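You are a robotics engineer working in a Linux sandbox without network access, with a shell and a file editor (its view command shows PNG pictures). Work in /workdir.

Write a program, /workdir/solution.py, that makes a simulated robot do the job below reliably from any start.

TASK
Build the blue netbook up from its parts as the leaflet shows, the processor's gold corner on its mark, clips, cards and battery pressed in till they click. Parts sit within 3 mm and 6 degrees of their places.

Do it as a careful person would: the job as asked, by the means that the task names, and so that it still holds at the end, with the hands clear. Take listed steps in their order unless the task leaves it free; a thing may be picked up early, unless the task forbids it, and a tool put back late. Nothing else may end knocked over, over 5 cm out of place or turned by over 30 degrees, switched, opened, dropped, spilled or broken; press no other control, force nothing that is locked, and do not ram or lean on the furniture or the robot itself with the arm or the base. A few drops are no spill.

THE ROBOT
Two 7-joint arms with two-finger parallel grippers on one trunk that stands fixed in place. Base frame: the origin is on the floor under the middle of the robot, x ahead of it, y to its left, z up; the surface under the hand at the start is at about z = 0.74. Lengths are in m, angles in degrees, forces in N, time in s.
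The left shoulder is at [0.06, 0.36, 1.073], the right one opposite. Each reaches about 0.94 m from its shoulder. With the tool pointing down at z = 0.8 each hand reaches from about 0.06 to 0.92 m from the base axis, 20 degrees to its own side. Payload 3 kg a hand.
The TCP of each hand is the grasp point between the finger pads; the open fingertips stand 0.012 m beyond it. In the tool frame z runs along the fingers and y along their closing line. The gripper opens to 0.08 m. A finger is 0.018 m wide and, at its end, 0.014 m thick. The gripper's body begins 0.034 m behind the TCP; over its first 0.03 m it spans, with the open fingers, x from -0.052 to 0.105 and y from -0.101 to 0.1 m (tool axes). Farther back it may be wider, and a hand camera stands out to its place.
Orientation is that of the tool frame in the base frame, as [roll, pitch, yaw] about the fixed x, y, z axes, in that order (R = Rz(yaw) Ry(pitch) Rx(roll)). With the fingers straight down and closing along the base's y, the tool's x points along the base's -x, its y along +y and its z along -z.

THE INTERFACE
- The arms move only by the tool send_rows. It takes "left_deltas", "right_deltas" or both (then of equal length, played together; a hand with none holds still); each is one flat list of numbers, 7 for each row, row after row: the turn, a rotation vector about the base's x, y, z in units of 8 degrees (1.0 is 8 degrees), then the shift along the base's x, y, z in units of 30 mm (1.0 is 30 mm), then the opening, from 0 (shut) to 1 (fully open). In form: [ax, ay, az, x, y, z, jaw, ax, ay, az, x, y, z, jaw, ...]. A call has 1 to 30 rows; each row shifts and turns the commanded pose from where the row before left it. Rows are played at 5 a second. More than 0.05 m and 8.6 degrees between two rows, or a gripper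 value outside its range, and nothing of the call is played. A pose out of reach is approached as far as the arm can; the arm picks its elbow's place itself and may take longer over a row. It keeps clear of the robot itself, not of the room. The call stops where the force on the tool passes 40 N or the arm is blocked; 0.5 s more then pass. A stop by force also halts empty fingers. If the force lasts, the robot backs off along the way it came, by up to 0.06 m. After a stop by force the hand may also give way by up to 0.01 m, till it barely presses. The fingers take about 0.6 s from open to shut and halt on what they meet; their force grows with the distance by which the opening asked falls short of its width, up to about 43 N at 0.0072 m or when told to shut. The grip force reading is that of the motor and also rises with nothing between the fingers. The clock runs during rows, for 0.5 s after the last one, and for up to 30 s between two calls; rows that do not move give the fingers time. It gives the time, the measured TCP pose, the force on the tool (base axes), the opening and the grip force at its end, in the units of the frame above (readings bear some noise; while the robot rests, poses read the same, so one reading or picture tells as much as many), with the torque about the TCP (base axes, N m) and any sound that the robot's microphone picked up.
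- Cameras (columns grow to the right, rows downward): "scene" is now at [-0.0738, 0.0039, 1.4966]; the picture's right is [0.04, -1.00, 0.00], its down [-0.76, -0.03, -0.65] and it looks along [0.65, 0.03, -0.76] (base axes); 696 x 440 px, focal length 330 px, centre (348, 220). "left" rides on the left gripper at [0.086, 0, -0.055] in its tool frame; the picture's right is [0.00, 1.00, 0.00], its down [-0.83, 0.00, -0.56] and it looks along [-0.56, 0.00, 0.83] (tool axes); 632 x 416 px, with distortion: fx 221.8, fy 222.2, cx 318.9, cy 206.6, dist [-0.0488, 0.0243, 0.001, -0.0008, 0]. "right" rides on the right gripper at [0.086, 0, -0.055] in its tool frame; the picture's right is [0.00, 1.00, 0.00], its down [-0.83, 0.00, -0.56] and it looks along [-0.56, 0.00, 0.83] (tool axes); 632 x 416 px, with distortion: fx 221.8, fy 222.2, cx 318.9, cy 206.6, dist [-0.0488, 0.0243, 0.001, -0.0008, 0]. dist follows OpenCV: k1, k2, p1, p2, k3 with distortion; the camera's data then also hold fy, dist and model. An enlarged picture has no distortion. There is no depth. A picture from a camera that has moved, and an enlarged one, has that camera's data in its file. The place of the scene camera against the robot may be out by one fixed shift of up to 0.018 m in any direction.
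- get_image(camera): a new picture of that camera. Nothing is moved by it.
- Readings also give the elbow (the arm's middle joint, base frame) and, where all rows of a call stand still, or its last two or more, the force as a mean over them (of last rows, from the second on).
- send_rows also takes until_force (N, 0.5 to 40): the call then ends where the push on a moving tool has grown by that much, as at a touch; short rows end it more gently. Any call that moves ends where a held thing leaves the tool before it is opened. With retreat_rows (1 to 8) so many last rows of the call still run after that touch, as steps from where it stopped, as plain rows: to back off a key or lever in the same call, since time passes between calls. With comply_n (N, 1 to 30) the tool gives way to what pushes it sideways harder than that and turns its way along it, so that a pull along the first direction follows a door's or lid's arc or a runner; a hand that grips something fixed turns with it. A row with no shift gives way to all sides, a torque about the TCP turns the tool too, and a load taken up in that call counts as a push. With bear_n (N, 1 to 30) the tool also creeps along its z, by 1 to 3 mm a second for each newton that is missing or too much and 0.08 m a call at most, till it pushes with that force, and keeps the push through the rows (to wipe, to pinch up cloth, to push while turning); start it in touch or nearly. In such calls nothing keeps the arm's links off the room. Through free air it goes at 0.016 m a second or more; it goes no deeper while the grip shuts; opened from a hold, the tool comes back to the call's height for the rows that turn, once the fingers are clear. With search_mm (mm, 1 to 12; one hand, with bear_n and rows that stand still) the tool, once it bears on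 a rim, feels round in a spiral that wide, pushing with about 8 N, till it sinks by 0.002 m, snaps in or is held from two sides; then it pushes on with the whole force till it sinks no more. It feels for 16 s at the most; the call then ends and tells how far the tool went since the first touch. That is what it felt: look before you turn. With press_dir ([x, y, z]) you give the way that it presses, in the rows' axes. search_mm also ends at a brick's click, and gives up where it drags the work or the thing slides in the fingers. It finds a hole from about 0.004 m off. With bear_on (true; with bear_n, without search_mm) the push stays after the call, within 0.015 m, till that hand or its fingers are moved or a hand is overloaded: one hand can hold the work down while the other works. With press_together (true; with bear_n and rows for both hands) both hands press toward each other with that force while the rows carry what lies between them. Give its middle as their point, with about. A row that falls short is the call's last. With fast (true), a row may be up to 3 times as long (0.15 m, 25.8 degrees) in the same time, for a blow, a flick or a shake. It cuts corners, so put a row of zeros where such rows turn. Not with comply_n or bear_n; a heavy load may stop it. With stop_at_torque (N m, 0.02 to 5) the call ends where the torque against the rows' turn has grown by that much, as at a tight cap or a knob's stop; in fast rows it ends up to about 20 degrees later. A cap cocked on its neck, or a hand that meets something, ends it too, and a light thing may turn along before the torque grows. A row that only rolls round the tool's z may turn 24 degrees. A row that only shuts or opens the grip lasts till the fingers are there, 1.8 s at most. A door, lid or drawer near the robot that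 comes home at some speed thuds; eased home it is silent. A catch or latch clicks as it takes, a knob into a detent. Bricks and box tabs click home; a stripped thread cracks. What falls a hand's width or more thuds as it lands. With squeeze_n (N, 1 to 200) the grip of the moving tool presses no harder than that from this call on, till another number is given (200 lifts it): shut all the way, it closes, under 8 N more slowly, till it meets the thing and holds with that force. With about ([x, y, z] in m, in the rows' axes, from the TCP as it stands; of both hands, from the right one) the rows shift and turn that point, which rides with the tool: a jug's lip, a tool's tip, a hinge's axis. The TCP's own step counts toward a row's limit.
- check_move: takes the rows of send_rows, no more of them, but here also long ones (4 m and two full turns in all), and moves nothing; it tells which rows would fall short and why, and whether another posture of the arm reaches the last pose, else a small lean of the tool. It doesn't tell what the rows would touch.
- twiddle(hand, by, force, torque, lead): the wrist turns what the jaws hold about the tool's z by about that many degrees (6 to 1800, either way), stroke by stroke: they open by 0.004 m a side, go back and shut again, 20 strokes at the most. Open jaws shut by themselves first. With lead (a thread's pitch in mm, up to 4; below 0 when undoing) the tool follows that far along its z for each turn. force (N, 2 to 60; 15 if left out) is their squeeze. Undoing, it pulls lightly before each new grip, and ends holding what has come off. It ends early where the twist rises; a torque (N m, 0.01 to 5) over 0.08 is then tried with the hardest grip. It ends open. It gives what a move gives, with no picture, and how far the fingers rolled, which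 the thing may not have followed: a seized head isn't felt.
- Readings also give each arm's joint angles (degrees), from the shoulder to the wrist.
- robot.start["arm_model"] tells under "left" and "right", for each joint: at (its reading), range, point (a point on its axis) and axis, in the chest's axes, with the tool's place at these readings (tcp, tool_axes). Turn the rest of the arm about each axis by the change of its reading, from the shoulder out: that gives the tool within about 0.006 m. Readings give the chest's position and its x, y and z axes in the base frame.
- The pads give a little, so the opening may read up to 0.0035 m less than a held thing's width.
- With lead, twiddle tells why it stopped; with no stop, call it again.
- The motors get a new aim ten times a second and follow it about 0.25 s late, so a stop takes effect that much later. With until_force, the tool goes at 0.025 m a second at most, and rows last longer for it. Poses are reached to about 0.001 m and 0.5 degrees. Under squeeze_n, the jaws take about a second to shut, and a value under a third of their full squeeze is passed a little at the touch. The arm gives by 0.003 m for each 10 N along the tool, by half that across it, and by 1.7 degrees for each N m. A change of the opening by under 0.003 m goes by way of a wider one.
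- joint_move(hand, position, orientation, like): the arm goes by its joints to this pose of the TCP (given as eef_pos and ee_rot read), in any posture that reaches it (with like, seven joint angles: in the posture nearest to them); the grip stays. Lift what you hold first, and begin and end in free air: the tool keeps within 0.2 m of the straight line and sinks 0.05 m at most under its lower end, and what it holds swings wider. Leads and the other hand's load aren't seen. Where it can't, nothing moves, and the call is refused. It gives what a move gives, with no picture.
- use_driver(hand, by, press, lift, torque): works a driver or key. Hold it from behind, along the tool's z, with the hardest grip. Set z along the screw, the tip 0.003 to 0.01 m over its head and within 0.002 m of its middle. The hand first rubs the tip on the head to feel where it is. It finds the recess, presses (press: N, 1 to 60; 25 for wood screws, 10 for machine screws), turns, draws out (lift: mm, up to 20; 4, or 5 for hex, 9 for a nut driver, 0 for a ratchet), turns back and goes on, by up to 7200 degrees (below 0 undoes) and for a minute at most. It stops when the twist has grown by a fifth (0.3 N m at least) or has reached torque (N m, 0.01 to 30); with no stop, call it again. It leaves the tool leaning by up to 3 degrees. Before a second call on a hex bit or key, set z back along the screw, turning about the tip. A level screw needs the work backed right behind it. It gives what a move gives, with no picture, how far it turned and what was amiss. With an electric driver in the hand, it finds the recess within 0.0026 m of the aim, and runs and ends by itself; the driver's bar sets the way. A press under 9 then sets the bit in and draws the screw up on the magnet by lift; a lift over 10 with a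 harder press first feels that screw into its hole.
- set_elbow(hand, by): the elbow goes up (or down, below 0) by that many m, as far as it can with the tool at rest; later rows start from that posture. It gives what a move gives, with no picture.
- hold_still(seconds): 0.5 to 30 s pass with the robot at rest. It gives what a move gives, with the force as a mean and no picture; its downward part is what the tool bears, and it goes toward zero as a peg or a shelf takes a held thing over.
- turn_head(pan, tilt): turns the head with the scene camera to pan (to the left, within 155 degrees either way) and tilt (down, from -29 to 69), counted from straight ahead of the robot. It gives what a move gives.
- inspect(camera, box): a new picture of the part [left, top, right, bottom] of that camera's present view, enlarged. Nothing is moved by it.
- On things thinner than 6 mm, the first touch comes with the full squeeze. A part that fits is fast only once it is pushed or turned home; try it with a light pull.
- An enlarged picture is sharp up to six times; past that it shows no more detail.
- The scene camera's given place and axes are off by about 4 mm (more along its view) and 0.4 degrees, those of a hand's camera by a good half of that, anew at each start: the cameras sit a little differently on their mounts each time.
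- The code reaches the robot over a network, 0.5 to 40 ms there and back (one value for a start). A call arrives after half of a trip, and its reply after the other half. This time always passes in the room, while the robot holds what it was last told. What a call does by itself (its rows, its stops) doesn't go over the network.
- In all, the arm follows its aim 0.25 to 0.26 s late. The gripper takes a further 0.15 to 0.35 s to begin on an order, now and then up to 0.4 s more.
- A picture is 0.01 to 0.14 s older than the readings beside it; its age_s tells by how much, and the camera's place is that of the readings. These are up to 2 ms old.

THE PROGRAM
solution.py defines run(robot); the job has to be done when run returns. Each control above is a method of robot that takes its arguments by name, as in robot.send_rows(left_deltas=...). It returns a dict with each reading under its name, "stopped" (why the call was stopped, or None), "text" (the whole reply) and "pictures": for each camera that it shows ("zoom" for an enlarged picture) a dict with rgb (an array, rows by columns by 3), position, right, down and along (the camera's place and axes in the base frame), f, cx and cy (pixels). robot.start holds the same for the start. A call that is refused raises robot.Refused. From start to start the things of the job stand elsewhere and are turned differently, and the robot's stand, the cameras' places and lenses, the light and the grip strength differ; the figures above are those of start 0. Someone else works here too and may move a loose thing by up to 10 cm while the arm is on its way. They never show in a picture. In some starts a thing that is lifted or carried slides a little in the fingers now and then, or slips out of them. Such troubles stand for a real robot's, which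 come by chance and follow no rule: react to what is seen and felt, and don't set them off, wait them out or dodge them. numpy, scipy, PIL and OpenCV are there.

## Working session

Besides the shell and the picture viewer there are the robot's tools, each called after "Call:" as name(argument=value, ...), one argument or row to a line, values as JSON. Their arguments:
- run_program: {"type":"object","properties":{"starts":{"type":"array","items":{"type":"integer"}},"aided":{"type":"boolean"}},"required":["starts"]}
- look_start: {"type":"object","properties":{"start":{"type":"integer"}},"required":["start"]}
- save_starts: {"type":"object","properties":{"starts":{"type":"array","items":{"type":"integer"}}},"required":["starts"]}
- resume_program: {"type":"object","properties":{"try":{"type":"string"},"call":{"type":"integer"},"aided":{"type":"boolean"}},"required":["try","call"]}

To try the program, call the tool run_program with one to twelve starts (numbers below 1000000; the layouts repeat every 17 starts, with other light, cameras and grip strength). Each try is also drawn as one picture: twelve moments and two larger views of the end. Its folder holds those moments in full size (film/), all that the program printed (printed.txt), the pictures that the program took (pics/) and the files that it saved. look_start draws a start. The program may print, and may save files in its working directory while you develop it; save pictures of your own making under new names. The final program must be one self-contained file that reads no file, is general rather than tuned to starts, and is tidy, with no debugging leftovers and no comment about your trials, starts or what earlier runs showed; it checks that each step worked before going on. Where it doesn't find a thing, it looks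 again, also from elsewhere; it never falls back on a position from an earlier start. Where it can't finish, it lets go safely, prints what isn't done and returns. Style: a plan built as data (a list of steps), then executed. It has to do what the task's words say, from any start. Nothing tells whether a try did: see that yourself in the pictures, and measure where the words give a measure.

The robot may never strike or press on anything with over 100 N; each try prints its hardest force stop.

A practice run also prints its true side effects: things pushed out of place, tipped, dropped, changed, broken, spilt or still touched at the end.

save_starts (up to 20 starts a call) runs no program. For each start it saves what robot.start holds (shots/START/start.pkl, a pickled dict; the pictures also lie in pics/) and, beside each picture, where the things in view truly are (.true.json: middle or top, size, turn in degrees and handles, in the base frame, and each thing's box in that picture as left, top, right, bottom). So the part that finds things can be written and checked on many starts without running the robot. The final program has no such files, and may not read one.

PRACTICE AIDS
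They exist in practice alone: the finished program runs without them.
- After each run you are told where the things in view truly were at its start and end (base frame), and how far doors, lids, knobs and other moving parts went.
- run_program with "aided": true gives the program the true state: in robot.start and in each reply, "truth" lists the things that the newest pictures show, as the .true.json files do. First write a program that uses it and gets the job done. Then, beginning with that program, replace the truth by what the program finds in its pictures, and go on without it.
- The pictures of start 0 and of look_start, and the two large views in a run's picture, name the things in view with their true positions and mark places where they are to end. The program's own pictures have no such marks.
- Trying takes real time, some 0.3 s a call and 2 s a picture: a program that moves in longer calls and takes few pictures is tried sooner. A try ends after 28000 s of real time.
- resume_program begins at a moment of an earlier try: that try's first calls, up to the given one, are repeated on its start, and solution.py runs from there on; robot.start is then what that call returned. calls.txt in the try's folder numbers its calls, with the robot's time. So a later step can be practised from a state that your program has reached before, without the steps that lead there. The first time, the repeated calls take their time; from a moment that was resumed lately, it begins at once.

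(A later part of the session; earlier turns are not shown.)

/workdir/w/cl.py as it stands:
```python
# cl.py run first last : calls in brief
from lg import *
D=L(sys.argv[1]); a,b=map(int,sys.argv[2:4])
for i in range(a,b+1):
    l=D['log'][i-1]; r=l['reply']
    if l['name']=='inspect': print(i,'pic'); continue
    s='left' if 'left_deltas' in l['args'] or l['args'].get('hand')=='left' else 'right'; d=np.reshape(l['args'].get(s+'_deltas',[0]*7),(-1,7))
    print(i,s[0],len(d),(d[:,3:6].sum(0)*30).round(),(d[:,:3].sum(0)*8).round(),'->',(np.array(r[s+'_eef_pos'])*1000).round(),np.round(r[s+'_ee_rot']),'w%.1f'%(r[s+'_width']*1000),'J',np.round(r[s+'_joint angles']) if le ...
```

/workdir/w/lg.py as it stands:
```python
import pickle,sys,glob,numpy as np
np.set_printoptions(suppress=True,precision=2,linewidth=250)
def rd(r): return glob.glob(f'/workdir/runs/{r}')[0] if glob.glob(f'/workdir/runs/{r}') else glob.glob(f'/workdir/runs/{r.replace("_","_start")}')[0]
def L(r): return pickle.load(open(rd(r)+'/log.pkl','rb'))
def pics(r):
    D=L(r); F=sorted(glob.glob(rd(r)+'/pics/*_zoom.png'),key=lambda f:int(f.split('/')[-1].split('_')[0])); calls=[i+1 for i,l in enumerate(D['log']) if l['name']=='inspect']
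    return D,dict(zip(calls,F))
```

Call:
run_program(
  starts=[0,4,6,9,12,15],
)

```text
start 0: the program ran to its end; ended at 735 s after 784 calls; force stops 0; side effects: none; picture: runs/030_start0/film.png
truly, at the start (base frame, m): blue netbook chassis middle [0.514, 0.105, 0.753], turned -151.0 degrees; green main board middle [0.73, 0.097, 0.758], turned -92.0 degrees; netbook processor middle [0.609, -0.142, 0.753], turned -113.0 degrees; blower fan middle [0.671, 0.388, 0.745], turned 138.0 degrees; blower fan middle [0.636, 0.297, 0.745], turned -97.0 degrees; copper heat sink middle [0.507, 0.366, 0.746], turned 6.0 degrees; purple usb board middle [0.563, -0.248, 0.755], turned -113.0 degrees; yellow clock cell middle [0.586, -0.195, 0.753], turned -113.0 degrees; grey netbook speaker middle [0.72, -0.181, 0.745], turned 168.0 degrees; grey netbook speaker middle [0.822, -0.213, 0.745], turned 136.0 degrees; red retaining clip middle [0.739, -0.138, 0.743], turned 15.0 degrees; red retaining clip middle [0.716, -0.049, 0.743], turned 76.0 degrees; blue memory module middle [0.5, -0.106, 0.753], turned -113.0 degrees; blue memory module middle [0.463, -0.193, 0.753], turned -113.0 degrees; black storage card middle [0.554, -0.126, 0.753], turned -113.0 degrees; red wireless card middle [0.518, -0.209, 0.753], turned -113.0 degrees
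truly, at the end (base frame, m): blue netbook chassis middle [0.424, 0.091, 0.753], turned -151.0 degrees; green main board middle [0.419, 0.1, 0.758], turned -151.0 degrees; netbook processor middle [0.474, -0.291, 0.742], turned -90.0 degrees; blower fan middle [0.671, 0.388, 0.745], turned 138.0 degrees; blower fan middle [0.636, 0.297, 0.745], turned -97.0 degrees; copper heat sink middle [0.507, 0.366, 0.746], turned 6.0 degrees; purple usb board middle [0.563, -0.248, 0.755], turned -113.0 degrees; yellow clock cell middle [0.586, -0.195, 0.753], turned -113.0 degrees; grey netbook speaker middle [0.72, -0.181, 0.745], turned 168.0 degrees; grey netbook speaker middle [0.822, -0.213, 0.745], turned 136.0 degrees; red retaining clip middle [0.739, -0.138, 0.743], turned 15.0 degrees; red retaining clip middle [0.716, -0.049, 0.743], turned 76.0 degrees; blue memory module middle [0.5, -0.106, 0.753], turned -113.0 degrees; blue memory module middle [0.463, -0.193, 0.753], turned -113.0 degrees; black storage card middle [0.554, -0.126, 0.753], turned -113.0 degrees; red wireless card middle [0.518, -0.209, 0.753], turned -113.0 degrees
.
Setback: the hand doesn't get there.
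Setback: the hand doesn't get there.
Setback: the hand doesn't get there.
STEP FAILED USB board
Setback: the hand doesn't get there.
Setback: the hand doesn't get there.
Setback: the hand doesn't get there.
Setback: the hand doesn't get there.
Setback: the hand doesn't get there.
Setback: the hand doesn't get there.
Setback: the hand doesn't get there.
Setback: the hand doesn't get there.
Setback: the hand doesn't get there.
Setback: the hand doesn't get there.
Setback: the hand doesn't get there.
Setback: the hand doesn't get there.
Setback: the hand doesn't get there.
Setback: the hand doesn't get there.
Setback: the hand doesn't get there.
Setback: the hand doesn't get there.
Setback: the hand doesn't get there.
Setback: the hand doesn't get there.
Setback: the hand doesn't get there.
Setback: the hand doesn't get there.
STEP FAILED speaker
Setback: the hand doesn't get there.
Setback: the hand doesn't get there.
Setback: the hand doesn't get there.
Setback: the hand doesn't get there.
Setback: the hand doesn't get there.
Setback: the hand doesn't get there.
Setback: the hand doesn't get there.
Setback: the hand doesn't get there.
Setback: the hand doesn't get there.
Setback: the hand doesn't get there.
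Setback: the hand doesn't get there.
Setback: the hand doesn't get there.
Setback: the hand doesn't get there.
Setback: the hand doesn't get there.
Setback: the hand doesn't get there.
Setback: the hand doesn't get there.
Setback: the hand doesn't get there.
Setback: the hand doesn't get there.
Setback: the hand doesn't get there.
Setback: the hand doesn't get there.
STEP FAILED speaker
Setback: the hand doesn't get there.
Setback: the hand doesn't get there.
Setback: the hand doesn't get there.
Setback: the hand doesn't get there.
Setback: the hand doesn't get there.
Setback: the hand doesn't get there.
Setback: the hand doesn't get there.
Setback: the hand doesn't get there.
Setback: the hand doesn't get there.
Setback: the hand doesn't get there.
Setback: the hand doesn't get there.
Setback: the hand doesn't get there.
Setback: the hand doesn't get there.
Setback: the hand doesn't get there.
Setback: the hand doesn't get there.
Setback: the hand doesn't get there.
Setback: the hand doesn't get there.
Setback: the hand doesn't get there.
Setback: the hand doesn't get there.
Setback: the hand doesn't get there.
STEP FAILED battery
Setback: the hand doesn't get there.
All the parts are in.
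real 783 cpu 68 calls 784

start 4: the program ran to its end; ended at 1360 s after 1008 calls; force stops 0; side effects: none; picture: runs/030_start4/film.png
truly, at the start (base frame, m): blue netbook chassis middle [0.588, 0.1, 0.753], turned -90.0 degrees; green main board middle [0.746, 0.248, 0.758], turned -97.0 degrees; netbook processor middle [0.659, -0.108, 0.753], turned -100.0 degrees; blower fan middle [0.686, 0.457, 0.745], turned 173.0 degrees; blower fan middle [0.703, 0.292, 0.745], turned -103.0 degrees; copper heat sink middle [0.472, 0.387, 0.745], turned -89.0 degrees; purple usb board middle [0.639, -0.222, 0.755], turned -100.0 degrees; yellow clock cell middle [0.649, -0.165, 0.753], turned -100.0 degrees; grey netbook speaker middle [0.788, -0.12, 0.745], turned 179.0 degrees; grey netbook speaker middle [0.804, -0.268, 0.745], turned -129.0 degrees; red retaining clip middle [0.458, 0.118, 0.743], turned 91.0 degrees; red retaining clip middle [0.85, -0.184, 0.743], turned 126.0 degrees; blue memory module middle [0.545, -0.098, 0.753], turned -100.0 degrees; blue memory module middle [0.529, -0.191, 0.753], turned -100.0 degrees; black storage card middle [0.602, -0.106, 0.753], turned -100.0 degrees; red wireless card middle [0.586, -0.194, 0.753], turned -100.0 degrees
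truly, at the end (base frame, m): blue netbook chassis middle [0.592, 0.104, 0.753], turned -90.0 degrees; green main board middle [0.583, 0.104, 0.758], turned -90.0 degrees; netbook processor middle [0.583, 0.104, 0.757], turned -90.0 degrees; blower fan middle [0.639, 0.065, 0.755], turned -89.0 degrees; blower fan middle [0.639, 0.144, 0.755], turned -90.0 degrees; copper heat sink middle [0.623, 0.104, 0.757], turned -90.0 degrees; purple usb board middle [0.656, 0.207, 0.76], turned -90.0 degrees; yellow clock cell middle [0.626, 0.207, 0.76], turned -69.0 degrees; grey netbook speaker middle [0.526, 0.209, 0.755], turned 90.0 degrees; grey netbook speaker middle [0.527, -0.001, 0.755], turned -90.0 degrees; red retaining clip middle [0.583, 0.13, 0.764], turned 152.0 degrees; red retaining clip middle [0.583, 0.078, 0.764], turned -29.0 degrees; blue memory module middle [0.588, 0.174, 0.758], turned -89.0 degrees; blue memory module middle [0.589, 0.034, 0.758], turned -90.0 degrees; black storage card middle [0.659, 0.004, 0.762], turned -90.0 degrees; red wireless card middle [0.628, 0.003, 0.762], turned -90.0 degrees
Setback: the processor slipped out of the fingers.
Setback: the fan slipped out of the fingers.
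Setback: the fan isn't seen under the hand.
Setback: the clip slipped out of the fingers.
Setback: the wireless card slipped out of the fingers.
Setback: the USB board slipped out of the fingers.
Setback: the speaker slipped out of the fingers.
All the parts are in.
real 1723 cpu 177 calls 1008

start 6: the program ran to its end; ended at 1418 s after 1059 calls; force stops 0; side effects: none; picture: runs/030_start6/film.png
truly, at the start (base frame, m): blue netbook chassis middle [0.553, 0.061, 0.753], turned 1.0 degrees; green main board middle [0.475, -0.111, 0.747], turned 179.0 degrees; netbook processor middle [0.607, -0.196, 0.753], turned -88.0 degrees; blower fan middle [0.676, 0.308, 0.745], turned -111.0 degrees; blower fan middle [0.666, 0.209, 0.745], turned -76.0 degrees; copper heat sink middle [0.501, 0.278, 0.746], turned 80.0 degrees; purple usb board middle [0.61, -0.312, 0.755], turned -88.0 degrees; yellow clock cell middle [0.609, -0.254, 0.753], turned -88.0 degrees; grey netbook speaker middle [0.65, -0.103, 0.745], turned 96.0 degrees; grey netbook speaker middle [0.849, -0.338, 0.745], turned 99.0 degrees; red retaining clip middle [0.43, -0.251, 0.743], turned 12.0 degrees; red retaining clip middle [0.417, -0.165, 0.743], turned 104.0 degrees; blue memory module middle [0.494, -0.21, 0.753], turned -88.0 degrees; blue memory module middle [0.496, -0.304, 0.753], turned -88.0 degrees; black storage card middle [0.551, -0.205, 0.753], turned -88.0 degrees; red wireless card middle [0.553, -0.295, 0.753], turned -88.0 degrees
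truly, at the end (base frame, m): blue netbook chassis middle [0.556, 0.062, 0.753], turned 1.0 degrees; green main board middle [0.555, 0.053, 0.758], turned 1.0 degrees; netbook processor middle [0.555, 0.053, 0.757], turned 1.0 degrees; blower fan middle [0.594, 0.11, 0.755], turned 2.0 degrees; blower fan middle [0.515, 0.108, 0.755], turned 1.0 degrees; copper heat sink middle [0.555, 0.093, 0.757], turned 1.0 degrees; purple usb board middle [0.451, 0.124, 0.76], turned 1.0 degrees; yellow clock cell middle [0.453, 0.094, 0.76], turned -90.0 degrees; grey netbook speaker middle [0.452, -0.006, 0.755], turned 1.0 degrees; grey netbook speaker middle [0.662, -0.002, 0.755], turned -179.0 degrees; red retaining clip middle [0.581, 0.053, 0.764], turned -138.0 degrees; red retaining clip middle [0.529, 0.052, 0.764], turned 19.0 degrees; blue memory module middle [0.485, 0.058, 0.758], turned 1.0 degrees; blue memory module middle [0.625, 0.06, 0.758], turned 1.0 degrees; black storage card middle [0.655, 0.13, 0.762], turned 1.0 degrees; red wireless card middle [0.656, 0.099, 0.762], turned 1.0 degrees
Setback: the fan slipped out of the fingers.
Setback: the fan slipped out of the fingers.
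Setback: the fan slipped out of the fingers.
Setback: the heat sink slipped out of the fingers.
Setback: the clip slipped out of the fingers.
Setback: the USB board slipped out of the fingers.
Setback: the battery slipped out of the fingers.
All the parts are in.
real 1854 cpu 164 calls 1059

start 9: the program ran to its end; ended at 1435 s after 1038 calls; force stops 0; side effects: none; picture: runs/030_start9/film.png
truly, at the start (base frame, m): blue netbook chassis middle [0.455, 0.01, 0.753], turned 176.0 degrees; green main board middle [0.734, 0.029, 0.758], turned -101.0 degrees; netbook processor middle [0.656, -0.152, 0.753], turned -90.0 degrees; blower fan middle [0.673, 0.281, 0.745], turned 151.0 degrees; blower fan middle [0.637, 0.172, 0.745], turned -88.0 degrees; copper heat sink middle [0.429, 0.256, 0.749], turned -15.0 degrees; purple usb board middle [0.657, -0.268, 0.755], turned -90.0 degrees; yellow clock cell middle [0.657, -0.21, 0.753], turned -90.0 degrees; grey netbook speaker middle [0.403, -0.157, 0.745], turned 121.0 degrees; grey netbook speaker middle [0.812, -0.35, 0.745], turned -108.0 degrees; red retaining clip middle [0.698, -0.37, 0.743], turned -152.0 degrees; red retaining clip middle [0.635, -0.08, 0.743], turned -44.0 degrees; blue memory module middle [0.542, -0.164, 0.753], turned -90.0 degrees; blue memory module middle [0.543, -0.258, 0.753], turned -90.0 degrees; black storage card middle [0.599, -0.161, 0.753], turned -90.0 degrees; red wireless card middle [0.6, -0.251, 0.753], turned -90.0 degrees
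truly, at the end (base frame, m): blue netbook chassis middle [0.456, 0.009, 0.753], turned 176.0 degrees; green main board middle [0.457, 0.02, 0.758], turned 176.0 degrees; netbook processor middle [0.457, 0.02, 0.757], turned 176.0 degrees; blower fan middle [0.413, -0.034, 0.755], turned 176.0 degrees; blower fan middle [0.493, -0.041, 0.755], turned 176.0 degrees; copper heat sink middle [0.454, -0.02, 0.757], turned 176.0 degrees; purple usb board middle [0.554, -0.062, 0.76], turned 176.0 degrees; yellow clock cell middle [0.555, -0.031, 0.76], turned -66.0 degrees; grey netbook speaker middle [0.566, 0.068, 0.755], turned 176.0 degrees; grey netbook speaker middle [0.357, 0.083, 0.755], turned -4.0 degrees; red retaining clip middle [0.431, 0.022, 0.764], turned -126.0 degrees; red retaining clip middle [0.483, 0.018, 0.764], turned 131.0 degrees; blue memory module middle [0.527, 0.009, 0.758], turned 176.0 degrees; blue memory module middle [0.387, 0.019, 0.758], turned 176.0 degrees; black storage card middle [0.586, 0.279, 0.751], turned 90.0 degrees; red wireless card middle [0.353, -0.018, 0.762], turned 176.0 degrees
Setback: the processor slipped out of the fingers.
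Setback: the memory module slipped out of the fingers.
Setback: the wireless card slipped out of the fingers.
Setback: the wireless card isn't seen under the hand.
Setback: the storage card slipped out of the fingers.
Setback: the hand doesn't get there.
Setback: the hand doesn't get there.
Setback: the hand doesn't get there.
Setback: the hand doesn't get there.
Setback: the hand doesn't get there.
Setback: the hand doesn't get there.
Setback: the hand doesn't get there.
Setback: the hand doesn't get there.
Setback: the hand doesn't get there.
Setback: the hand doesn't get there.
Setback: the hand doesn't get there.
Setback: the hand doesn't get there.
Setback: the hand doesn't get there.
Setback: the hand doesn't get there.
Setback: the hand doesn't get there.
Setback: the hand doesn't get there.
Setback: the hand doesn't get there.
Setback: the hand doesn't get there.
STEP FAILED storage card
Setback: the USB board slipped out of the fingers.
All the parts are in.
real 1838 cpu 201 calls 1038

start 12: the program ran to its end; ended at 2754 s after 1810 calls; force stops 1, the hardest at 40 N; side effects: none; picture: runs/030_start12/film.png
truly, at the start (base frame, m): blue netbook chassis middle [0.547, 0.049, 0.753], turned -179.0 degrees; green main board middle [0.791, -0.021, 0.758], turned -85.0 degrees; netbook processor middle [0.66, -0.096, 0.753], turned -81.0 degrees; blower fan middle [0.642, 0.294, 0.745], turned -102.0 degrees; blower fan middle [0.785, 0.194, 0.745], turned -85.0 degrees; copper heat sink middle [0.433, 0.238, 0.747], turned -89.0 degrees; purple usb board middle [0.678, -0.21, 0.755], turned -81.0 degrees; yellow clock cell middle [0.669, -0.153, 0.753], turned -81.0 degrees; grey netbook speaker middle [0.851, -0.189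, 0.745], turned 174.0 degrees; grey netbook speaker middle [0.767, -0.276, 0.745], turned 34.0 degrees; red retaining clip middle [0.775, -0.167, 0.743], turned 32.0 degrees; red retaining clip middle [0.511, -0.286, 0.743], turned -70.0 degrees; blue memory module middle [0.549, -0.124, 0.753], turned -81.0 degrees; blue memory module middle [0.564, -0.217, 0.753], turned -81.0 degrees; black storage card middle [0.605, -0.112, 0.753], turned -81.0 degrees; red wireless card middle [0.619, -0.201, 0.753], turned -81.0 degrees
truly, at the end (base frame, m): blue netbook chassis middle [0.565, 0.061, 0.753], turned -179.0 degrees; green main board middle [0.564, 0.071, 0.758], turned -179.0 degrees; netbook processor middle [0.564, 0.071, 0.757], turned -180.0 degrees; blower fan middle [0.526, 0.014, 0.755], turned -178.0 degrees; blower fan middle [0.605, 0.015, 0.755], turned -179.0 degrees; copper heat sink middle [0.564, 0.031, 0.757], turned -180.0 degrees; purple usb board middle [0.436, -0.169, 0.744], turned 166.0 degrees; yellow clock cell middle [0.667, 0.029, 0.76], turned -89.0 degrees; grey netbook speaker middle [0.669, 0.129, 0.755], turned 1.0 degrees; grey netbook speaker middle [0.459, 0.126, 0.755], turned -179.0 degrees; red retaining clip middle [0.59, 0.071, 0.764], turned 63.0 degrees; red retaining clip middle [0.538, 0.071, 0.764], turned -40.0 degrees; blue memory module middle [0.634, 0.066, 0.758], turned -179.0 degrees; blue memory module middle [0.495, 0.064, 0.758], turned -179.0 degrees; black storage card middle [0.465, -0.006, 0.762], turned -179.0 degrees; red wireless card middle [0.465, 0.025, 0.762], turned -179.0 degrees
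Setback: the processor slipped out of the fingers.
Setback: the fan slipped out of the fingers.
Setback: the hand doesn't get there.
Setback: the fan slipped out of the fingers.
Setback: the heat sink wasn't gripped.
Setback: the heat sink slipped out of the fingers.
Setback: the memory module slipped out of the fingers.
Setback: the memory module slipped out of the fingers.
Setback: the wireless card slipped out of the fingers.
Setback: the storage card slipped out of the fingers.
Setback: the storage card can't be got at.
Setback: the storage card can't be got at.
Setback: the clock cell slipped out of the fingers.
Setback: the USB board slipped out of the fingers.
Setback: the USB board isn't where it was.
Setback: the USB board wasn't gripped.
Setback: the USB board wasn't gripped.
Setback: the USB board wasn't gripped.
Setback: the USB board wasn't gripped.
Setback: the USB board wasn't gripped.
Setback: the hand doesn't get there.
Setback: the hand doesn't get there.
Setback: the USB board wasn't gripped.
Setback: the hand doesn't get there.
Setback: the USB board wasn't gripped.
Setback: the USB board wasn't gripped.
Setback: the USB board wasn't gripped.
Setback: the USB board wasn't gripped.
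Setback: the USB board wasn't gripped.
STEP FAILED USB board
Setback: the speaker slipped out of the fingers.
Setback: the speaker slipped out of the fingers.
Setback: the speaker slipped out of the fingers.
All the parts are in.
real 3445 cpu 652 calls 1810

start 15: the program ran to its end; ended at 1574 s after 1168 calls; force stops 0; side effects: none; picture: runs/030_start15/film.png
truly, at the start (base frame, m): blue netbook chassis middle [0.566, -0.047, 0.753], turned 27.0 degrees; green main board middle [0.8, 0.136, 0.758], turned -88.0 degrees; netbook processor middle [0.659, -0.261, 0.753], turned -74.0 degrees; blower fan middle [0.777, 0.3, 0.745], turned 6.0 degrees; blower fan middle [0.718, 0.189, 0.745], turned -75.0 degrees; copper heat sink middle [0.599, 0.248, 0.745], turned 0.0 degrees; purple usb board middle [0.692, -0.372, 0.755], turned -74.0 degrees; yellow clock cell middle [0.675, -0.317, 0.753], turned -74.0 degrees; grey netbook speaker middle [0.774, -0.356, 0.745], turned 86.0 degrees; grey netbook speaker middle [0.825, -0.254, 0.745], turned 84.0 degrees; red retaining clip middle [0.84, -0.3, 0.743], turned -178.0 degrees; red retaining clip middle [0.782, -0.243, 0.743], turned -28.0 degrees; blue memory module middle [0.553, -0.304, 0.753], turned -74.0 degrees; blue memory module middle [0.579, -0.394, 0.753], turned -74.0 degrees; black storage card middle [0.607, -0.285, 0.753], turned -74.0 degrees; red wireless card middle [0.632, -0.371, 0.753], turned -74.0 degrees
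truly, at the end (base frame, m): blue netbook chassis middle [0.561, -0.045, 0.753], turned 27.0 degrees; green main board middle [0.566, -0.054, 0.758], turned 27.0 degrees; netbook processor middle [0.566, -0.053, 0.757], turned 27.0 degrees; blower fan middle [0.575, 0.014, 0.755], turned 27.0 degrees; blower fan middle [0.504, -0.022, 0.755], turned 27.0 degrees; copper heat sink middle [0.547, -0.018, 0.757], turned 27.0 degrees; purple usb board middle [0.441, -0.035, 0.76], turned 27.0 degrees; yellow clock cell middle [0.455, -0.062, 0.76], turned -43.0 degrees; grey netbook speaker middle [0.685, -0.056, 0.755], turned 27.0 degrees; grey netbook speaker middle [0.497, -0.152, 0.755], turned 27.0 degrees; red retaining clip middle [0.589, -0.042, 0.764], turned 180.0 degrees; red retaining clip middle [0.542, -0.066, 0.764], turned -45.0 degrees; blue memory module middle [0.5, -0.08, 0.758], turned 27.0 degrees; blue memory module middle [0.625, -0.017, 0.758], turned 27.0 degrees; black storage card middle [0.621, 0.059, 0.762], turned 27.0 degrees; red wireless card middle [0.635, 0.032, 0.762], turned 27.0 degrees
Setback: the main board slipped out of the fingers.
Setback: the fan slipped out of the fingers.
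Setback: the fan isn't seen under the hand.
Setback: the heat sink slipped out of the fingers.
Setback: the clip slipped out of the fingers.
Setback: the memory module slipped out of the fingers.
Setback: the memory module slipped out of the fingers.
Setback: the wireless card slipped out of the fingers.
Setback: the storage card slipped out of the fingers.
Setback: the USB board slipped out of the fingers.
Setback: the speaker slipped out of the fingers.
Setback: the speaker slipped out of the fingers.
Setback: the battery isn't where it was.
All the parts are in.
real 2032 cpu 212 calls 1168
```

```bash
cd /workdir/w; awk '/STEP processor/{c=1} c{print; if(++n>40)exit}' ../runs/030_start0/notes.txt | cut -c1-220
```

```text
 117  158 STEP processor (0, 0, 3.6)
 126  177  examine processor 0.90 [ 609.6  -141.53   10.97   -0.38    0.85 -113.37] 0.78 0.23
 126  177  move right 0.60 (0, 0, 1.2, 0, 30) 0.00 0 0.60
 130  182  three [ 609.55 -141.5    11.04   -0.43    0.66 -113.31]
 130  182  close 0.82 [-0.09 -0.11 -0.08] 11.00
 133  187  grip -0.90 [ 0.32 -0.47 -0.6  -0.1  -0.2  -0.02] [-1.   0.3  0.6]
 136  192 INJECT processor [455.  56. 786.]
 137  194 SETBACK the processor slipped out of the fingers
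 143  202   seek processor 2.18 [ 510.  -14.  744. -127.  126.   -6.]
 143  202   seek processor 2.17 [510. -14. 744. 124. 125.   2.]
 149  224  examine processor 0.88 [ 510.12  -14.11    3.69  127.59 -126.81   -0.23] 179.82 0.58
 149  224  righting right (0, 0, 1.2, 90, 30) 8 0.92 23.00 70.00 [ 449.21 -340.    796.15  -67.2    67.2   -70.59]
 153  233  three [ 510.17  -14.03    3.38 -127.53  126.82   -0.14]
 153  233  close 0.84 [-0.   -0.03  0.02] 3.38
 158  240  grip -0.80 [ 1.25  0.85  0.55 -0.14 -0.14 -0.2 ] [-0.3  0.3  0.4]
 162  247 SETBACK the hand doesn't get there
 171  269 SETBACK the hand doesn't get there
 173  272 SETBACK the hand doesn't get there
 175  274 SETBACK the hand doesn't get there
 180  278 SETBACK the hand doesn't get there
 182  281 SETBACK the hand doesn't get there
 184  283 SETBACK the hand doesn't get there
 189  288 SETBACK the hand doesn't get there
 191  290 SETBACK the hand doesn't get there
 193  292 SETBACK the hand doesn't get there
 198  297 SETBACK the hand doesn't get there
 200  299 SETBACK the hand doesn't get there
 202  301 SETBACK the hand doesn't get there
 208  306 SETBACK the hand doesn't get there
 210  309 SETBACK the hand doesn't get there
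 212  311 SETBACK the hand doesn't get there
 217  316 SETBACK the hand doesn't get there
 219  318 SETBACK the hand doesn't get there
 221  320 SETBACK the hand doesn't get there
 221  320 STEP FAILED processor
 221  320 STEP fan (-40, 46.9, 10)
 223  322 SETBACK the hand doesn't get there
 225  323 SETBACK the hand doesn't get there
 227  325 SETBACK the hand doesn't get there
 229  326 SETBACK the hand doesn't get there
 231  328 SETBACK the hand doesn't get there
```

```bash
cd /workdir/w; awk '/STEP storage/{c=1} c{print; if(++n>24)exit}' ../runs/030_start9/notes.txt | cut -c1-220; echo; awk '/STEP USB/{c=1} /STEP FAILED/{exit} c{print}' ../runs/030_start12/notes.txt | grep -v "three\|close\| seen" | cut -c1-200 | head -90
```

```text
 712 1008 STEP storage card (101, 66, 20)
 719 1020  examine storage card 0.73 [ 599.65 -161.1    10.77   -2.39    1.95  -89.49] 2.78 0.64
 719 1020  move right 6.43 (0, 0, 0.3, 0, 22) 0.00 0 6.40
 723 1025  three [ 599.68 -161.12   10.73   -2.34    2.13  -89.39]
 723 1025  close 0.68 [ 0.16 -0.07 -0.05] 11.00
 728 1032  grip -0.70 [ 0.01  0.47 -0.1  -0.2  -0.1  -0.24] [0.6 0.8 0.2]
 731 1037 INJECT storage card [389. -66. 786.]
 732 1039 SETBACK the storage card slipped out of the fingers
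 738 1046   seek storage card 2.53 [ 446. -125.  743.  -23.  178.   -2.]
 738 1046   seek storage card 2.53 [ 446. -125.  743.  -23.  178.   -2.]
 745 1063  examine storage card 0.87 [ 445.72 -125.18    3.1    22.55 -178.4    -1.18] 179.23 0.82
 745 1063  righting left (0, 0, 0.3, 90, 42) 8 2.49 12.00 70.00 [586.62 280.   797.52  74.57  74.57  65.71]
 752 1077  three [ 445.66 -125.25    3.28   22.51 -178.37   -1.47]
 752 1077  close 0.60 [ 0.05 -0.04  0.05] 3.28
 756 1084  grip -1.10 [ 0.08  0.01  2.23 -0.1  -0.19  0.04] [-0.1 -0.3 -0.5]
 766 1102 SETBACK the hand doesn't get there
 768 1106 SETBACK the hand doesn't get there
 770 1107 SETBACK the hand doesn't get there
 772 1109 SETBACK the hand doesn't get there
 774 1110 SETBACK the hand doesn't get there
 776 1112 SETBACK the hand doesn't get there
 778 1113 SETBACK the hand doesn't get there
 780 1115 SETBACK the hand doesn't get there
 782 1116 SETBACK the hand doesn't get there
 784 1118 SETBACK the hand doesn't get there

1142 1575 STEP USB board (-103, 64, 17)
1149 1584  examine USB board 0.77 [ 678.01 -210.49   10.97    0.09    0.06  -80.97] 0.10 0.33
1149 1584  move right 2.51 (-3.5, 0, 3.7, 90, 15.2) 0.00 0 2.50
1155 1597  grip -0.80 [0.25 0.65 0.1  0.   0.1  0.09] [ 0.5  0.3 -0.6]
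1158 1602 INJECT USB board [673. -30. 788.]
1159 1603 SETBACK the USB board slipped out of the fingers
1165 1611   seek USB board 1.14 [696. -16. 751.  87.  65.  68.]
1165 1611   seek USB board 1.14 [653. -30. 756. 106.  -4.   3.]
1173 1634   follow 0.86 [0.28 0.22 0.09]
1173 1634  examine USB board 0.18 [695.37 -19.48  12.56 -63.44  81.73 -51.68] 98.44 -0.02
1173 1634  tumbled 0.23 [689.56 -29.97   4.54 -16.08  89.99  65.28] 85.06 0.04
1179 1654   seek USB board 1.98 [ 681.  -49.  748. -175.   20.   -3.]
1179 1654   seek USB board 1.95 [ 681.  -49.  748. -176.   21.   -3.]
1185 1680  examine USB board 0.49 [680.77 -48.57   6.88  21.79 178.45  -1.29] 179.15 0.56
1191 1702   seek USB board 2.00 [ 681.  -49.  747. -178.   22.   -2.]
1191 1702   seek USB board 1.98 [ 681.  -48.  748. -176.   22.   -2.]
1197 1730  examine USB board 0.47 [680.72 -48.29   6.66 178.47 -21.66   0.15] 179.76 0.56
1197 1730 SETBACK the USB board isn't where it was
1203 1752   seek chassis 1.51 [ 566.   60.  740.   -0.    0. -179.]
1258 1835  examine USB board 0.58 [ 680.74  -48.54    7.2  -176.73   21.18    0.1 ] 178.00 0.58
1258 1835  righting right (-3.5, 0, 3.7, 90, 15.2) 8 0 23.00 70.00 [ 488.75 -296.5   795.4    68.53   68.53   69.76]
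1266 1845  grip 7.70 [ 1.43 -0.68  4.45  0.06  0.2  -0.05] [ 0.6 -0.4  0.1]
1268 1848 SETBACK the USB board wasn't gripped
1274 1856  examine USB board 0.51 [681.85 -48.97   6.79  21.16 178.75   0.41] 179.74 0.51
1274 1856  righting right (-3.5, 0, 3.7, 90, 15.2) 8 0 23.00 70.00 [ 489.22 -303.5   795.12  -67.26   67.26  -70.56]
1280 1877  grip 7.70 [ 1.72 -0.33  4.05 -0.02 -0.03  0.12] [0.4 0.6 0.9]
1282 1880 SETBACK the USB board wasn't gripped
1288 1888  examine USB board 0.49 [ 681.28  -48.9     6.76  -21.18 -178.71   -0.32] 179.80 0.49
1294 1909   seek USB board 1.80 [ 681.  -50.  744. -175.   18.  -11.]
1294 1909   seek USB board 1.78 [681. -49. 747.  20. 176.  -0.]
1300 1938  examine USB board 0.49 [ 681.18  -49.01    6.83 -178.11   20.95    0.08] 179.34 0.48
1306 1958   seek USB board 1.88 [ 681.  -49.  747. -179.   21.   -4.]
1306 1958   seek USB board 1.88 [ 681.  -49.  747. -178.   21.   -4.]
1312 1986  examine USB board 0.50 [ 681.21  -49.06    7.07 -178.61   21.21    0.05] 179.86 0.50
1312 1986  righting right (-3.5, 0, 3.7, 90, 15.2) 8 0 23.00 70.00 [ 489.24 -296.5   795.11   67.17   67.17   70.61]
1318 2007  grip 8.00 [ 1.74 -0.27  4.12 -0.01  0.08 -0.23] [-0.3 -0.3 -0.9]
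1320 2010 SETBACK the USB board wasn't gripped
1326 2017  examine USB board 0.46 [681.33 -48.94   6.53  20.69 178.58   0.69] 179.51 0.54
1332 2038   seek USB board 1.88 [ 681.  -49.  747. -178.   21.   -4.]
1332 2038   seek USB board 1.70 [ 682.  -50.  745. -176.   19.   -9.]
1338 2066  examine USB board 0.52 [ 681.45  -48.83    6.97  -20.73 -178.79   -0.59] 179.63 0.52
1338 2066  nudge
1338 2066  slide right 0.00 [25.  0.  0.]
1341 2088  touch [-24.5    0.33   0.33   0.    -0.2    0.3 ] [-0.4  0.  -0.1] ['snap'] 6
1342 2091  slid [ 1.    0.13  0.23  0.   -0.2   0.4 ] [-1.1 -0.3  4.4] ['snap'] 6
1350 2101  examine USB board 0.73 [705.43 -48.19   6.97 179.03 -18.34  -0.17] 179.89 0.57
1350 2101  righting right (-3.5, 0, 3.7, 90, 15.2) 8 0 23.00 70.00 [ 489.26 -296.5   795.09   67.03   67.03   70.7 ]
1359 2111  grip 7.90 [ 2.12  0.29  4.11 -0.03  0.16 -0.24] [1.1 0.9 1.6]
1361 2114 SETBACK the USB board wasn't gripped
1367 2121  examine USB board 0.56 [707.16 -48.44   6.69  17.76 179.04   0.74] 179.52 0.54
1367 2121  righting right (-3.5, 0, 3.7, 90, 15.2) 8 0 23.00 70.00 [ 489.2  -303.5   795.14  -67.42   67.42  -70.46]
1375 2131  grip 7.90 [ 0.77  0.3   4.66  0.09 -0.17 -0.25] [ 0.8 -0.1 -0.2]
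1377 2134 SETBACK the USB board wasn't gripped
1383 2142  examine USB board 0.57 [ 707.8   -48.85    7.06  -18.22 -179.07   -0.89] 179.43 0.55
1383 2142  righting right (-2, 0, 0.3, 0, 26) 8 0 12.01 70.00 [ 487.31 -300.    795.19    0.     98.06   -0.  ]
1392 2156  grip -0.90 [-0.7  -1.2   0.04 -0.14 -0.29 -0.1 ] [ 0.7 -0.1  0.1]
1401 2173 SETBACK the hand doesn't get there
1404 2175 SETBACK the hand doesn't get there
1410 2184   seek USB board 2.36 [ 527. -310.  747. -176.  -22.   -3.]
1410 2184   seek USB board 2.36 [ 527. -310.  747.  -22.  176.    5.]
1416 2199  examine USB board 0.87 [ 526.85 -310.14    6.72  -22.2   178.16    0.1 ] 179.53 0.83
1416 2199  righting right (-3.5, 0, 3.7, 90, 15.2) 8 0 23.00 70.00 [ 489.26 -296.5   795.09   67.06   67.06   70.68]
1425 2211  grip 7.70 [ 1.51  0.15  4.58  0.03 -0.07 -0.22] [-0.4  0.2  1. ]
1427 2214 SETBACK the USB board wasn't gripped
1433 2220  examine USB board 0.74 [ 526.83 -309.96    6.97 -178.37  -22.32    0.08] 179.76 0.75
1433 2220  righting right (-2, 0, 0.3, 0, 26) 8 0 23.00 70.00 [ 489.51 -300.    780.4     0.     86.98   -0.  ]
1440 2230  grip -0.60 [ 0.63 -0.2  -0.2  -0.27 -0.03 -0.05] [ 0.2 -0.6  1.1]
1444 2234 SETBACK the hand doesn't get there
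1455 2259  examine USB board 0.18 [ 526.3  -304.19   36.46  149.92   64.47    0.22] 163.20 -0.22
1455 2259  tumbled 0.24 [ 530.8  -310.06   28.61  -91.54   92.38   38.87] 125.13 0.18
1461 2281   seek USB board 2.48 [ 542. -312.  747.  158.   73.    7.]
1461 2281   seek USB board 2.47 [ 542. -312.  747.  158.   73.    7.]
1467 2297  examine USB board 0.86 [ 541.88 -312.06    7.43  -74.84  163.29    0.42] 179.54 0.81
1467 2297  righting right (-3.5, 0, 3.7, 90, 15.2) 8 0 23.00 70.00 [ 489.27 -296.5   795.08   67.     67.     70.71]
1476 2309  grip 8.20 [ 2.32 -0.65  3.61  0.13  0.03  0.22] [-0.9  0.4  0.3]
1478 2312 SETBACK the USB board wasn't gripped
1484 2320  examine USB board 0.79 [ 541.84 -310.51    6.62   74.27 -163.88   -0.37] 179.75 0.77
1484 2320  righting right (-3.5, 0, 3.7, 90, 15.2) 8 0 23.00 70.00 [ 489.29 -296.5   795.06   66.89   66.89   70.79]
1491 2330  grip 8.40 [ 1.65  0.18  4.11 -0.07  0.14 -0.09] [ 0.  -0.8 -0.1]
1493 2332 SETBACK the USB board wasn't gripped
1499 2340  examine USB board 0.79 [ 541.46 -310.26    6.83 -164.    -74.11    0.04] 179.96 0.78
1499 2340  nudge
1499 2340  slide right 0.00 [12.99  7.5   0.  ]
1503 2350  touch [  4.22 -14.61   0.37   0.1   -0.1   -0.1 ] [0.7 0.4 0.4] ['snap'] 6
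1504 2353  slid [-0.11 -0.64  0.57  0.   -0.1   0.  ] [-1.1 -1.   3.3] ['snap'] 6
1512 2360  examine USB board 0.82 [ 553.73 -302.83    6.98   74.45 -163.73   -0.32] 179.76 0.76
1512 2360  righting right (-3.5, 0, 3.7, 90, 15.2) 8 0 23.00 70.00 [ 489.29 -296.5   795.06   66.89   66.89   70.78]
1520 2371  grip 7.70 [ 1.72  0.38  4.19 -0.02  0.19 -0.14] [-0.6  0.6  0.1]
1522 2374 SETBACK the USB board wasn't gripped
1528 2382  examine USB board 0.78 [ 553.37 -301.63    6.92 -163.29  -74.85    0.27] 179.59 0.76
```

```bash
cd /workdir/w; python3 cl.py 030_0 158 182 J | cut -c1-420; echo; python3 cl.py 030_9 756 770 J | cut -c1-420; echo;  python3 cl.py 030_12 1392 1405 J | cut -c1-420; python3 cl.py 030_12 1440 1450 J | cut -c1-420
```

```text
158 r 1 [0. 0. 0.] [0. 0. 0.] -> [514. -15. 755.] [-180.   23.    0.] w29.2 J [  16.   44.   19.  104.   -2.   52. -147.]   
159 r 3 [ 0.  0. 15.] [0. 0. 0.] -> [516. -15. 770.] [-180.   23.    0.] w29.2 J [  16.   43.   20.  105.   -1.   54. -147.]   
160 r 2 [ 0.  0. 30.] [0. 0. 0.] -> [516. -14. 800.] [-180.   23.    0.] w29.2 J [  15.   39.   21.  106.   -1.   56. -146.]   
161 r 13 [ -78. -325.   13.] [ -0. -93.  -0.] -> [ 448. -290.  812.] [179. -56.   1.] w28.7 J [   0.   10.   13.  162. -163.   49.   -6.]   right hand out of reach, approached as far as the arm can: row 12 (row 12: joint 5 at its end (1 is at the shoulder); short by 0.025 m and 7.0 degrees)
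162 r 6 [-10. -50.   2.] [  1. -14.   0.] -> [ 447. -292.  812.] [179. -56.   0.] w28.7 J [  15.   10.   -1.  162. -164.   49.   -3.]   right hand out of reach, approached as far as the arm can: row 1 (row 1: joint 5 at its end (1 is at the shoulder); short by 0.007 m and 2.0 degrees)
163 r 30 [  0.   0. -30.] [0. 0. 0.] -> [ 448. -292.  784.] [179. -56.   1.] w28.7 J [  37.   18.  -20.  160. -164.   52.    5.]   
164 r 30 [  0.   0. -30.] [0. 0. 0.] -> [ 447. -291.  762.] [179. -56.   0.] w28.7 J [  37.   24.  -18.  158. -163.   54.    8.] stopped in row 23 (right hand): the force on the tool changed by as mu  
165 r 1 [0. 0. 0.] [0. 0. 0.] -> [ 447. -291.  762.] [179. -57.   0.] w32.6 J [  37.   24.  -18.  158. -163.   55.    8.]   
166 r 5 [ 0.  0. 35.] [0. 0. 0.] -> [ 446. -291.  798.] [179. -57.   1.] w32.6 J [  37.   15.  -20.  161. -164.   50.    3.]   
167 r 11 [ 5. 11. 52.] [ 26.  56. -47.] -> [ 452. -281.  847.] [-179.   -1.  -54.] w32.6 J [  29.   24.  -22.  124. -164.  -33.   50.]   
168 r 1 [0 0 0] [0 0 0] -> [ 452. -281.  847.] [-179.   -1.  -54.] w32.6 J [  29.   24.  -22.  124. -164.  -33.   50.]   
169 pic
170 r 15 [20. -7.  3.] [   2.    2. -111.] -> [ 456. -284.  846.] [-178.    0.  -88.] w32.6 J [  28.   25.  -21.  123. -164.  -33.   82.]   right hand out of reach, approached as far as the arm can: row 5 (row 5: joint 5, 6 at its end (1 is at the shoulder); short by 0.003 m and 4.0 degrees)
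171 r 11 [16. -4.  3.] [  1.   2. -78.] -> [ 459. -285.  845.] [-178.    1. -112.] w32.6 J [  27.   25.  -20.  122. -164.  -33.  107.]   right hand out of reach, approached as far as the arm can: row 4 (row 4: joint 5, 6 at its end (1 is at the shoulder); short by 0.003 m and 4.0 degrees)
172 r 8 [-7.  5.  5.] [-1.  2. 54.] -> [ 454. -282.  847.] [-178.    0.  -82.] w32.6 J [  27.   24.  -20.  123. -165.  -32.   78.]   right hand out of reach, approached as far as the arm can: row 5 (row 5: joint 5, 6 at its end (1 is at the shoulder); short by 0.003 m and 3.0 degrees)
173 r 4 [-2.  2.  3.] [-1.  2. 23.] -> [ 452. -280.  845.] [-179.   -0.  -70.] w32.6 J [  27.   25.  -20.  124. -165.  -33.   66.]   right hand out of reach, approached as far as the arm can: row 3 (row 3: joint 5, 6 at its end (1 is at the shoulder); short by 0.003 m and 6.0 degrees)
174 r 2 [-0.  0.  4.] [-0.  1. 15.] -> [ 451. -281.  846.] [-179.   -0.  -63.] w32.6 J [  28.   24.  -20.  124. -165.  -33.   59.]   right hand out of reach, approached as far as the arm can: row 2 (row 2: joint 5, 6 at its end (1 is at the shoulder); short by 0.004 m and 7.0 degrees)
175 r 2 [1. 1. 4.] [-0.  1.  8.] -> [ 449. -281.  846.] [-179.   -0.  -59.] w32.6 J [  27.   24.  -20.  124. -165.  -32.   56.]   right hand out of reach, approached as far as the arm can: row 2 (row 2: joint 5, 6 at its end (1 is at the shoulder); short by 0.005 m and 4.0 degrees)
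176 r 1 [2. 1. 4.] [-0.  1.  4.] -> [ 449. -281.  846.] [-179.   -0.  -57.] w32.6 J [  27.   24.  -20.  124. -165.  -32.   53.]   right hand out of reach, approached as far as the arm can: row 1 (row 1: joint 5, 6 at its end (1 is at the shoulder); short by 0.005 m and 2.0 degrees)
177 r 1 [0 0 0] [0 0 0] -> [ 449. -281.  846.] [-179.   -0.  -57.] w32.6 J [  27.   24.  -20.  124. -165.  -32.   53.]   
178 pic
179 r 15 [23. -7.  4.] [   1.    2. -108.] -> [ 455. -283.  845.] [-179.    0.  -90.] w32.6 J [  27.   25.  -20.  123. -164.  -33.   85.]   right hand out of reach, approached as far as the arm can: row 5 (row 5: joint 5, 6 at its end (1 is at the shoulder); short by 0.003 m and 4.0 degrees)
180 r 11 [17. -4.  4.] [  1.   2. -76.] -> [ 459. -286.  844.] [-179.    1. -114.] w32.6 J [  28.   26.  -22.  123. -162.  -33.  107.]   right hand out of reach, approached as far as the arm can: row 4 (row 4: joint 5, 6 at its end (1 is at the shoulder); short by 0.003 m and 4.0 degrees)
181 r 8 [-6.  6.  5.] [-1.  2. 54.] -> [ 454. -283.  845.] [-178.    0.  -83.] w32.6 J [  26.   25.  -19.  123. -165.  -33.   79.]   right hand out of reach, approached as far as the arm can: row 5 (row 5: joint 5, 6 at its end (1 is at the shoulder); short by 0.003 m and 3.0 degrees)
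182 r 4 [-1.  3.  5.] [-1.  1. 23.] -> [ 452. -280.  845.] [-178.   -0.  -71.] w32.6 J [  27.   25.  -19.  124. -165.  -33.   68.]   right hand out of reach, approached as far as the arm can: row 3 (row 3: joint 5, 6 at its end (1 is at the shoulder); short by 0.004 m and 6.0 degrees)

756 l 1 [0. 0. 0.] [0. 0. 0.] -> [ 445. -123.  754.] [-180.   12.  104.] w40.9 J [ 36.  41.  14. 117. -13.  13. -18.]   
757 l 3 [ 0.  0. 15.] [0. 0. 0.] -> [ 445. -123.  768.] [-180.   12.  104.] w40.9 J [ 35.  39.  14. 118. -12.  14. -19.]   
758 l 2 [ 0.  0. 31.] [0. 0. 0.] -> [ 445. -123.  800.] [180.  12. 104.] w40.9 J [ 34.  35.  16. 119. -12.  17. -19.]   
759 l 25 [132. 403.  16.] [ 68. -77. -72.] -> [576. 278. 816.] [-180.  -70.   -0.] w40.9 J [  62.   34.  -43.  143. -163.   52.   20.]   
760 l 1 [0 0 0] [0 0 0] -> [577. 278. 816.] [-180.  -70.   -0.] w40.9 J [  59.   33.  -41.  143. -163.   52.   18.]   left hand out of reach, approached as far as the arm can: row 1
761 l 18 [  0.   0. -18.] [0. 0. 0.] -> [576. 279. 798.] [-180.  -70.   -0.] w40.9 J [  58.   36.  -39.  142. -163.   54.   19.]   
762 l 1 [0. 0. 0.] [0. 0. 0.] -> [576. 279. 798.] [-180.  -70.   -0.] w45.1 J [  58.   36.  -39.  142. -163.   54.   19.]   
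763 l 5 [ 0.  0. 35.] [0. 0. 0.] -> [576. 278. 832.] [-180.  -70.   -0.] w45.1 J [  74.   38.  -53.  144. -164.   48.   27.]   
764 l 12 [ 10.  -7. 127.] [-30.  70.  44.] -> [576. 278. 832.] [-180.  -70.   -0.] w45.1 J [  71.   36.  -51.  144. -164.   49.   24.]   left hand out of reach, approached as far as the arm can: row 1 (row 1: joint 5 at its end (1 is at the shoulder); short by 0.011 m and 7.0 degrees)
765 l 1 [0 0 0] [0 0 0] -> [576. 278. 833.] [-180.  -70.   -0.] w45.1 J [  69.   34.  -49.  144. -164.   49.   22.]   left hand out of reach, approached as far as the arm can: row 1
766 l 12 [  9.  -7. 127.] [-30.  70.  43.] -> [576. 275. 838.] [175. -66.   6.] w45.1 J [  39.   21.  -25.  144. -164.   48.    6.]   left hand out of reach, approached as far as the arm can: row 1 (row 1: joint 5 at its end (1 is at the shoulder); short by 0.006 m and 4.0 degrees)
767 l 12 [  9.  -4. 121.] [-29.  66.  42.] -> [580. 274. 927.] [168. -14.  44.] w45.1 J [  34.   25.  -29.  108. -164.  -33.   39.]   left hand out of reach, approached as far as the arm can: row 9 (row 9: joint 5, 6 at its end (1 is at the shoulder); short by 0.004 m and 2.0 degrees)
768 l 4 [ 5. -3. 32.] [-3. 18. 14.] -> [580. 274. 928.] [168. -14.  44.] w45.1 J [  34.   25.  -30.  108. -164.  -33.   39.]   left hand out of reach, approached as far as the arm can: row 1 (row 1: joint 5, 6 at its end (1 is at the shoulder); short by 0.008 m and 6.0 degrees)
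769 l 4 [ 5. -3. 31.] [-3. 18. 14.] -> [579. 274. 929.] [168. -14.  44.] w45.1 J [  34.   25.  -30.  108. -164.  -33.   39.]   left hand out of reach, approached as far as the arm can: row 1 (row 1: joint 5, 6 at its end (1 is at the shoulder); short by 0.008 m and 6.0 degrees)
770 l 4 [ 6. -3. 31.] [-3. 18. 14.] -> [579. 274. 929.] [167. -14.  44.] w45.1 J [  34.   25.  -30.  108. -163.  -33.   39.]   left hand out of reach, approached as far as the arm can: row 1 (row 1: joint 5, 6 at its end (1 is at the shoulder); short by 0.007 m and 6.0 degrees)

1392 r 1 [0. 0. 0.] [0. 0. 0.] -> [713. -48. 756.] [-180.   12.  -12.] w25.1 J [  11.   64.   20.   66.  -12.   62. -140.]   
1393 r 3 [ 0.  0. 15.] [0. 0. 0.] -> [713. -49. 772.] [-180.   12.  -12.] w25.1 J [  11.   63.   20.   67.  -12.   63. -140.]   
1394 r 2 [ 0.  0. 30.] [0. 0. 0.] -> [712. -49. 801.] [-180.   12.  -12.] w25.1 J [  10.   59.   21.   68.  -12.   65. -140.]   
1395 r 12 [-233. -251.   14.] [ -8. -82.   8.] -> [ 480. -301.  815.] [-180.  -70.   -0.] w25.1 J [  46.   20.  -28.  161. -163.   66.    9.]   
1396 r 18 [  0.   0. -18.] [0. 0. 0.] -> [ 480. -300.  798.] [-180.  -70.   -0.] w25.1 J [  46.   24.  -26.  160. -162.   68.   11.]   
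1397 r 1 [0. 0. 0.] [0. 0. 0.] -> [ 480. -300.  798.] [-180.  -70.   -0.] w29.2 J [  46.   24.  -26.  160. -162.   68.   11.]   
1398 r 5 [ 0.  0. 35.] [0. 0. 0.] -> [ 480. -300.  832.] [180. -70.  -0.] w29.2 J [  54.   16.  -36.  162. -164.   62.    8.]   
1399 r 12 [  7.   6. 129.] [ 31.  69. -44.] -> [ 480. -300.  840.] [-172.  -66.   -8.] w29.2 J [  92.   33.  -66.  160. -164.   49.   33.]   right hand out of reach, approached as far as the arm can: row 1 (row 1: joint 5 at its end (1 is at the shoulder); short by 0.003 m and 2.0 degrees)
1400 r 1 [0 0 0] [0 0 0] -> [ 480. -299.  840.] [-173.  -66.   -8.] w29.2 J [  88.   28.  -64.  160. -164.   50.   27.]   right hand out of reach, approached as far as the arm can: row 1
1401 r 12 [  8.   6. 121.] [ 28.  66. -43.] -> [ 480. -298.  841.] [-173.  -66.   -8.] w29.2 J [  91.   30.  -65.  160. -164.   49.   30.]   right hand out of reach, approached as far as the arm can: row 1 (row 1: joint 5 at its end (1 is at the shoulder); short by 0.01 m and 7.0 degrees)
1402 r 12 [  7.   4. 120.] [ 28.  66. -43.] -> [ 480. -298.  841.] [-173.  -65.   -8.] w29.2 J [  90.   29.  -65.  160. -164.   49.   28.]   right hand out of reach, approached as far as the arm can: row 1 (row 1: joint 5 at its end (1 is at the shoulder); short by 0.01 m and 7.0 degrees)
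1403 r 1 [0 0 0] [0 0 0] -> [ 480. -298.  841.] [-173.  -65.   -8.] w29.2 J [  88.   26.  -64.  160. -164.   49.   26.]   right hand out of reach, approached as far as the arm can: row 1
1404 r 12 [  7.   4. 120.] [ 28.  65. -42.] -> [ 480. -296.  847.] [-170.  -62.  -13.] w29.2 J [  60.   10.  -45.  160. -164.   49.    9.]   right hand out of reach, approached as far as the arm can: row 1 (row 1: joint 5 at its end (1 is at the shoulder); short by 0.006 m and 4.0 degrees)
1405 r 11 [  7.   3. 114.] [ 27.  62. -41.] -> [ 486. -294.  961.] [180.   0. -57.] w29.2 J [  55.  -15.  -47.  148.  -16.   44. -102.]   
1440 r 1 [0. 0. 0.] [0. 0. 0.] -> [ 507. -315.  757.] [-180.   23. -166.] w25.4 J [-14.  32.  20. 153.  12. -27. -25.]   
1441 r 3 [ 0.  0. 15.] [0. 0. 0.] -> [ 507. -315.  772.] [-180.   23. -166.] w25.4 J [-15.  29.  21. 154.  12. -25. -25.]   
1442 r 3 [ 0.  0. 55.] [0. 0. 0.] -> [ 507. -315.  826.] [-180.   23. -166.] w25.4 J [-18.  17.  25. 158.  11. -17. -21.]   
1443 r 24 [-29.  15.  -6.] [-121.  -55.  108.] -> [ 502. -312.  828.] [-158.   24. -127.] w25.4 J [  0.  20.   5. 161.   0. -33. -44.]   right hand out of reach, approached as far as the arm can: row 6 (row 6: joint 6 at its end (1 is at the shoulder); short by 0.002 m and 6.0 degrees)
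1444 r 19 [-24.  11.  -8.] [-104.  -43.   79.] -> [ 502. -312.  829.] [-157.   23. -125.] w25.4 J [  1.  20.   5. 161.   0. -33. -46.]   right hand out of reach, approached as far as the arm can: row 1 (row 1: joint 6 at its end (1 is at the shoulder); short by 0.002 m and 6.0 degrees)
1445 r 30 [  0.   0. -30.] [0. 0. 0.] -> [ 506. -312.  808.] [-158.   22. -125.] w25.4 J [  3.  24.   2. 159.  -2. -33. -44.]   
1446 r 30 [  0.   0. -30.] [0. 0. 0.] -> [ 508. -312.  786.] [-160.   21. -126.] w25.4 J [  2.  28.   4. 156.   0. -32. -46.]   
1447 r 19 [  0.   0. -19.] [0. 0. 0.] -> [ 508. -311.  787.] [-160.   21. -126.] w25.4 J [ -1.  28.   7. 156.   3. -32. -49.]   right hand out of reach, approached as far as the arm can: row 2 (row 2: joint 6 at its end (1 is at the shoulder); short by 0.003 m and 0.0 degrees)
1448 r 1 [0. 0. 0.] [0. 0. 0.] -> [ 509. -311.  787.] [-160.   21. -126.] w28.6 J [ -1.  28.   7. 156.   3. -32. -49.]   
1449 r 5 [ 0.  0. 35.] [0. 0. 0.] -> [ 509. -311.  820.] [-160.   21. -126.] w28.6 J [ -1.  20.   8. 159.   3. -27. -48.]   
1450 r 9 [13. 22. 51.] [-17.  26.  54.] -> [ 521. -288.  873.] [-180.    0.  -74.] w28.6 J [ -6.   7.  14. 144.  -3.  29. -96.]   
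```

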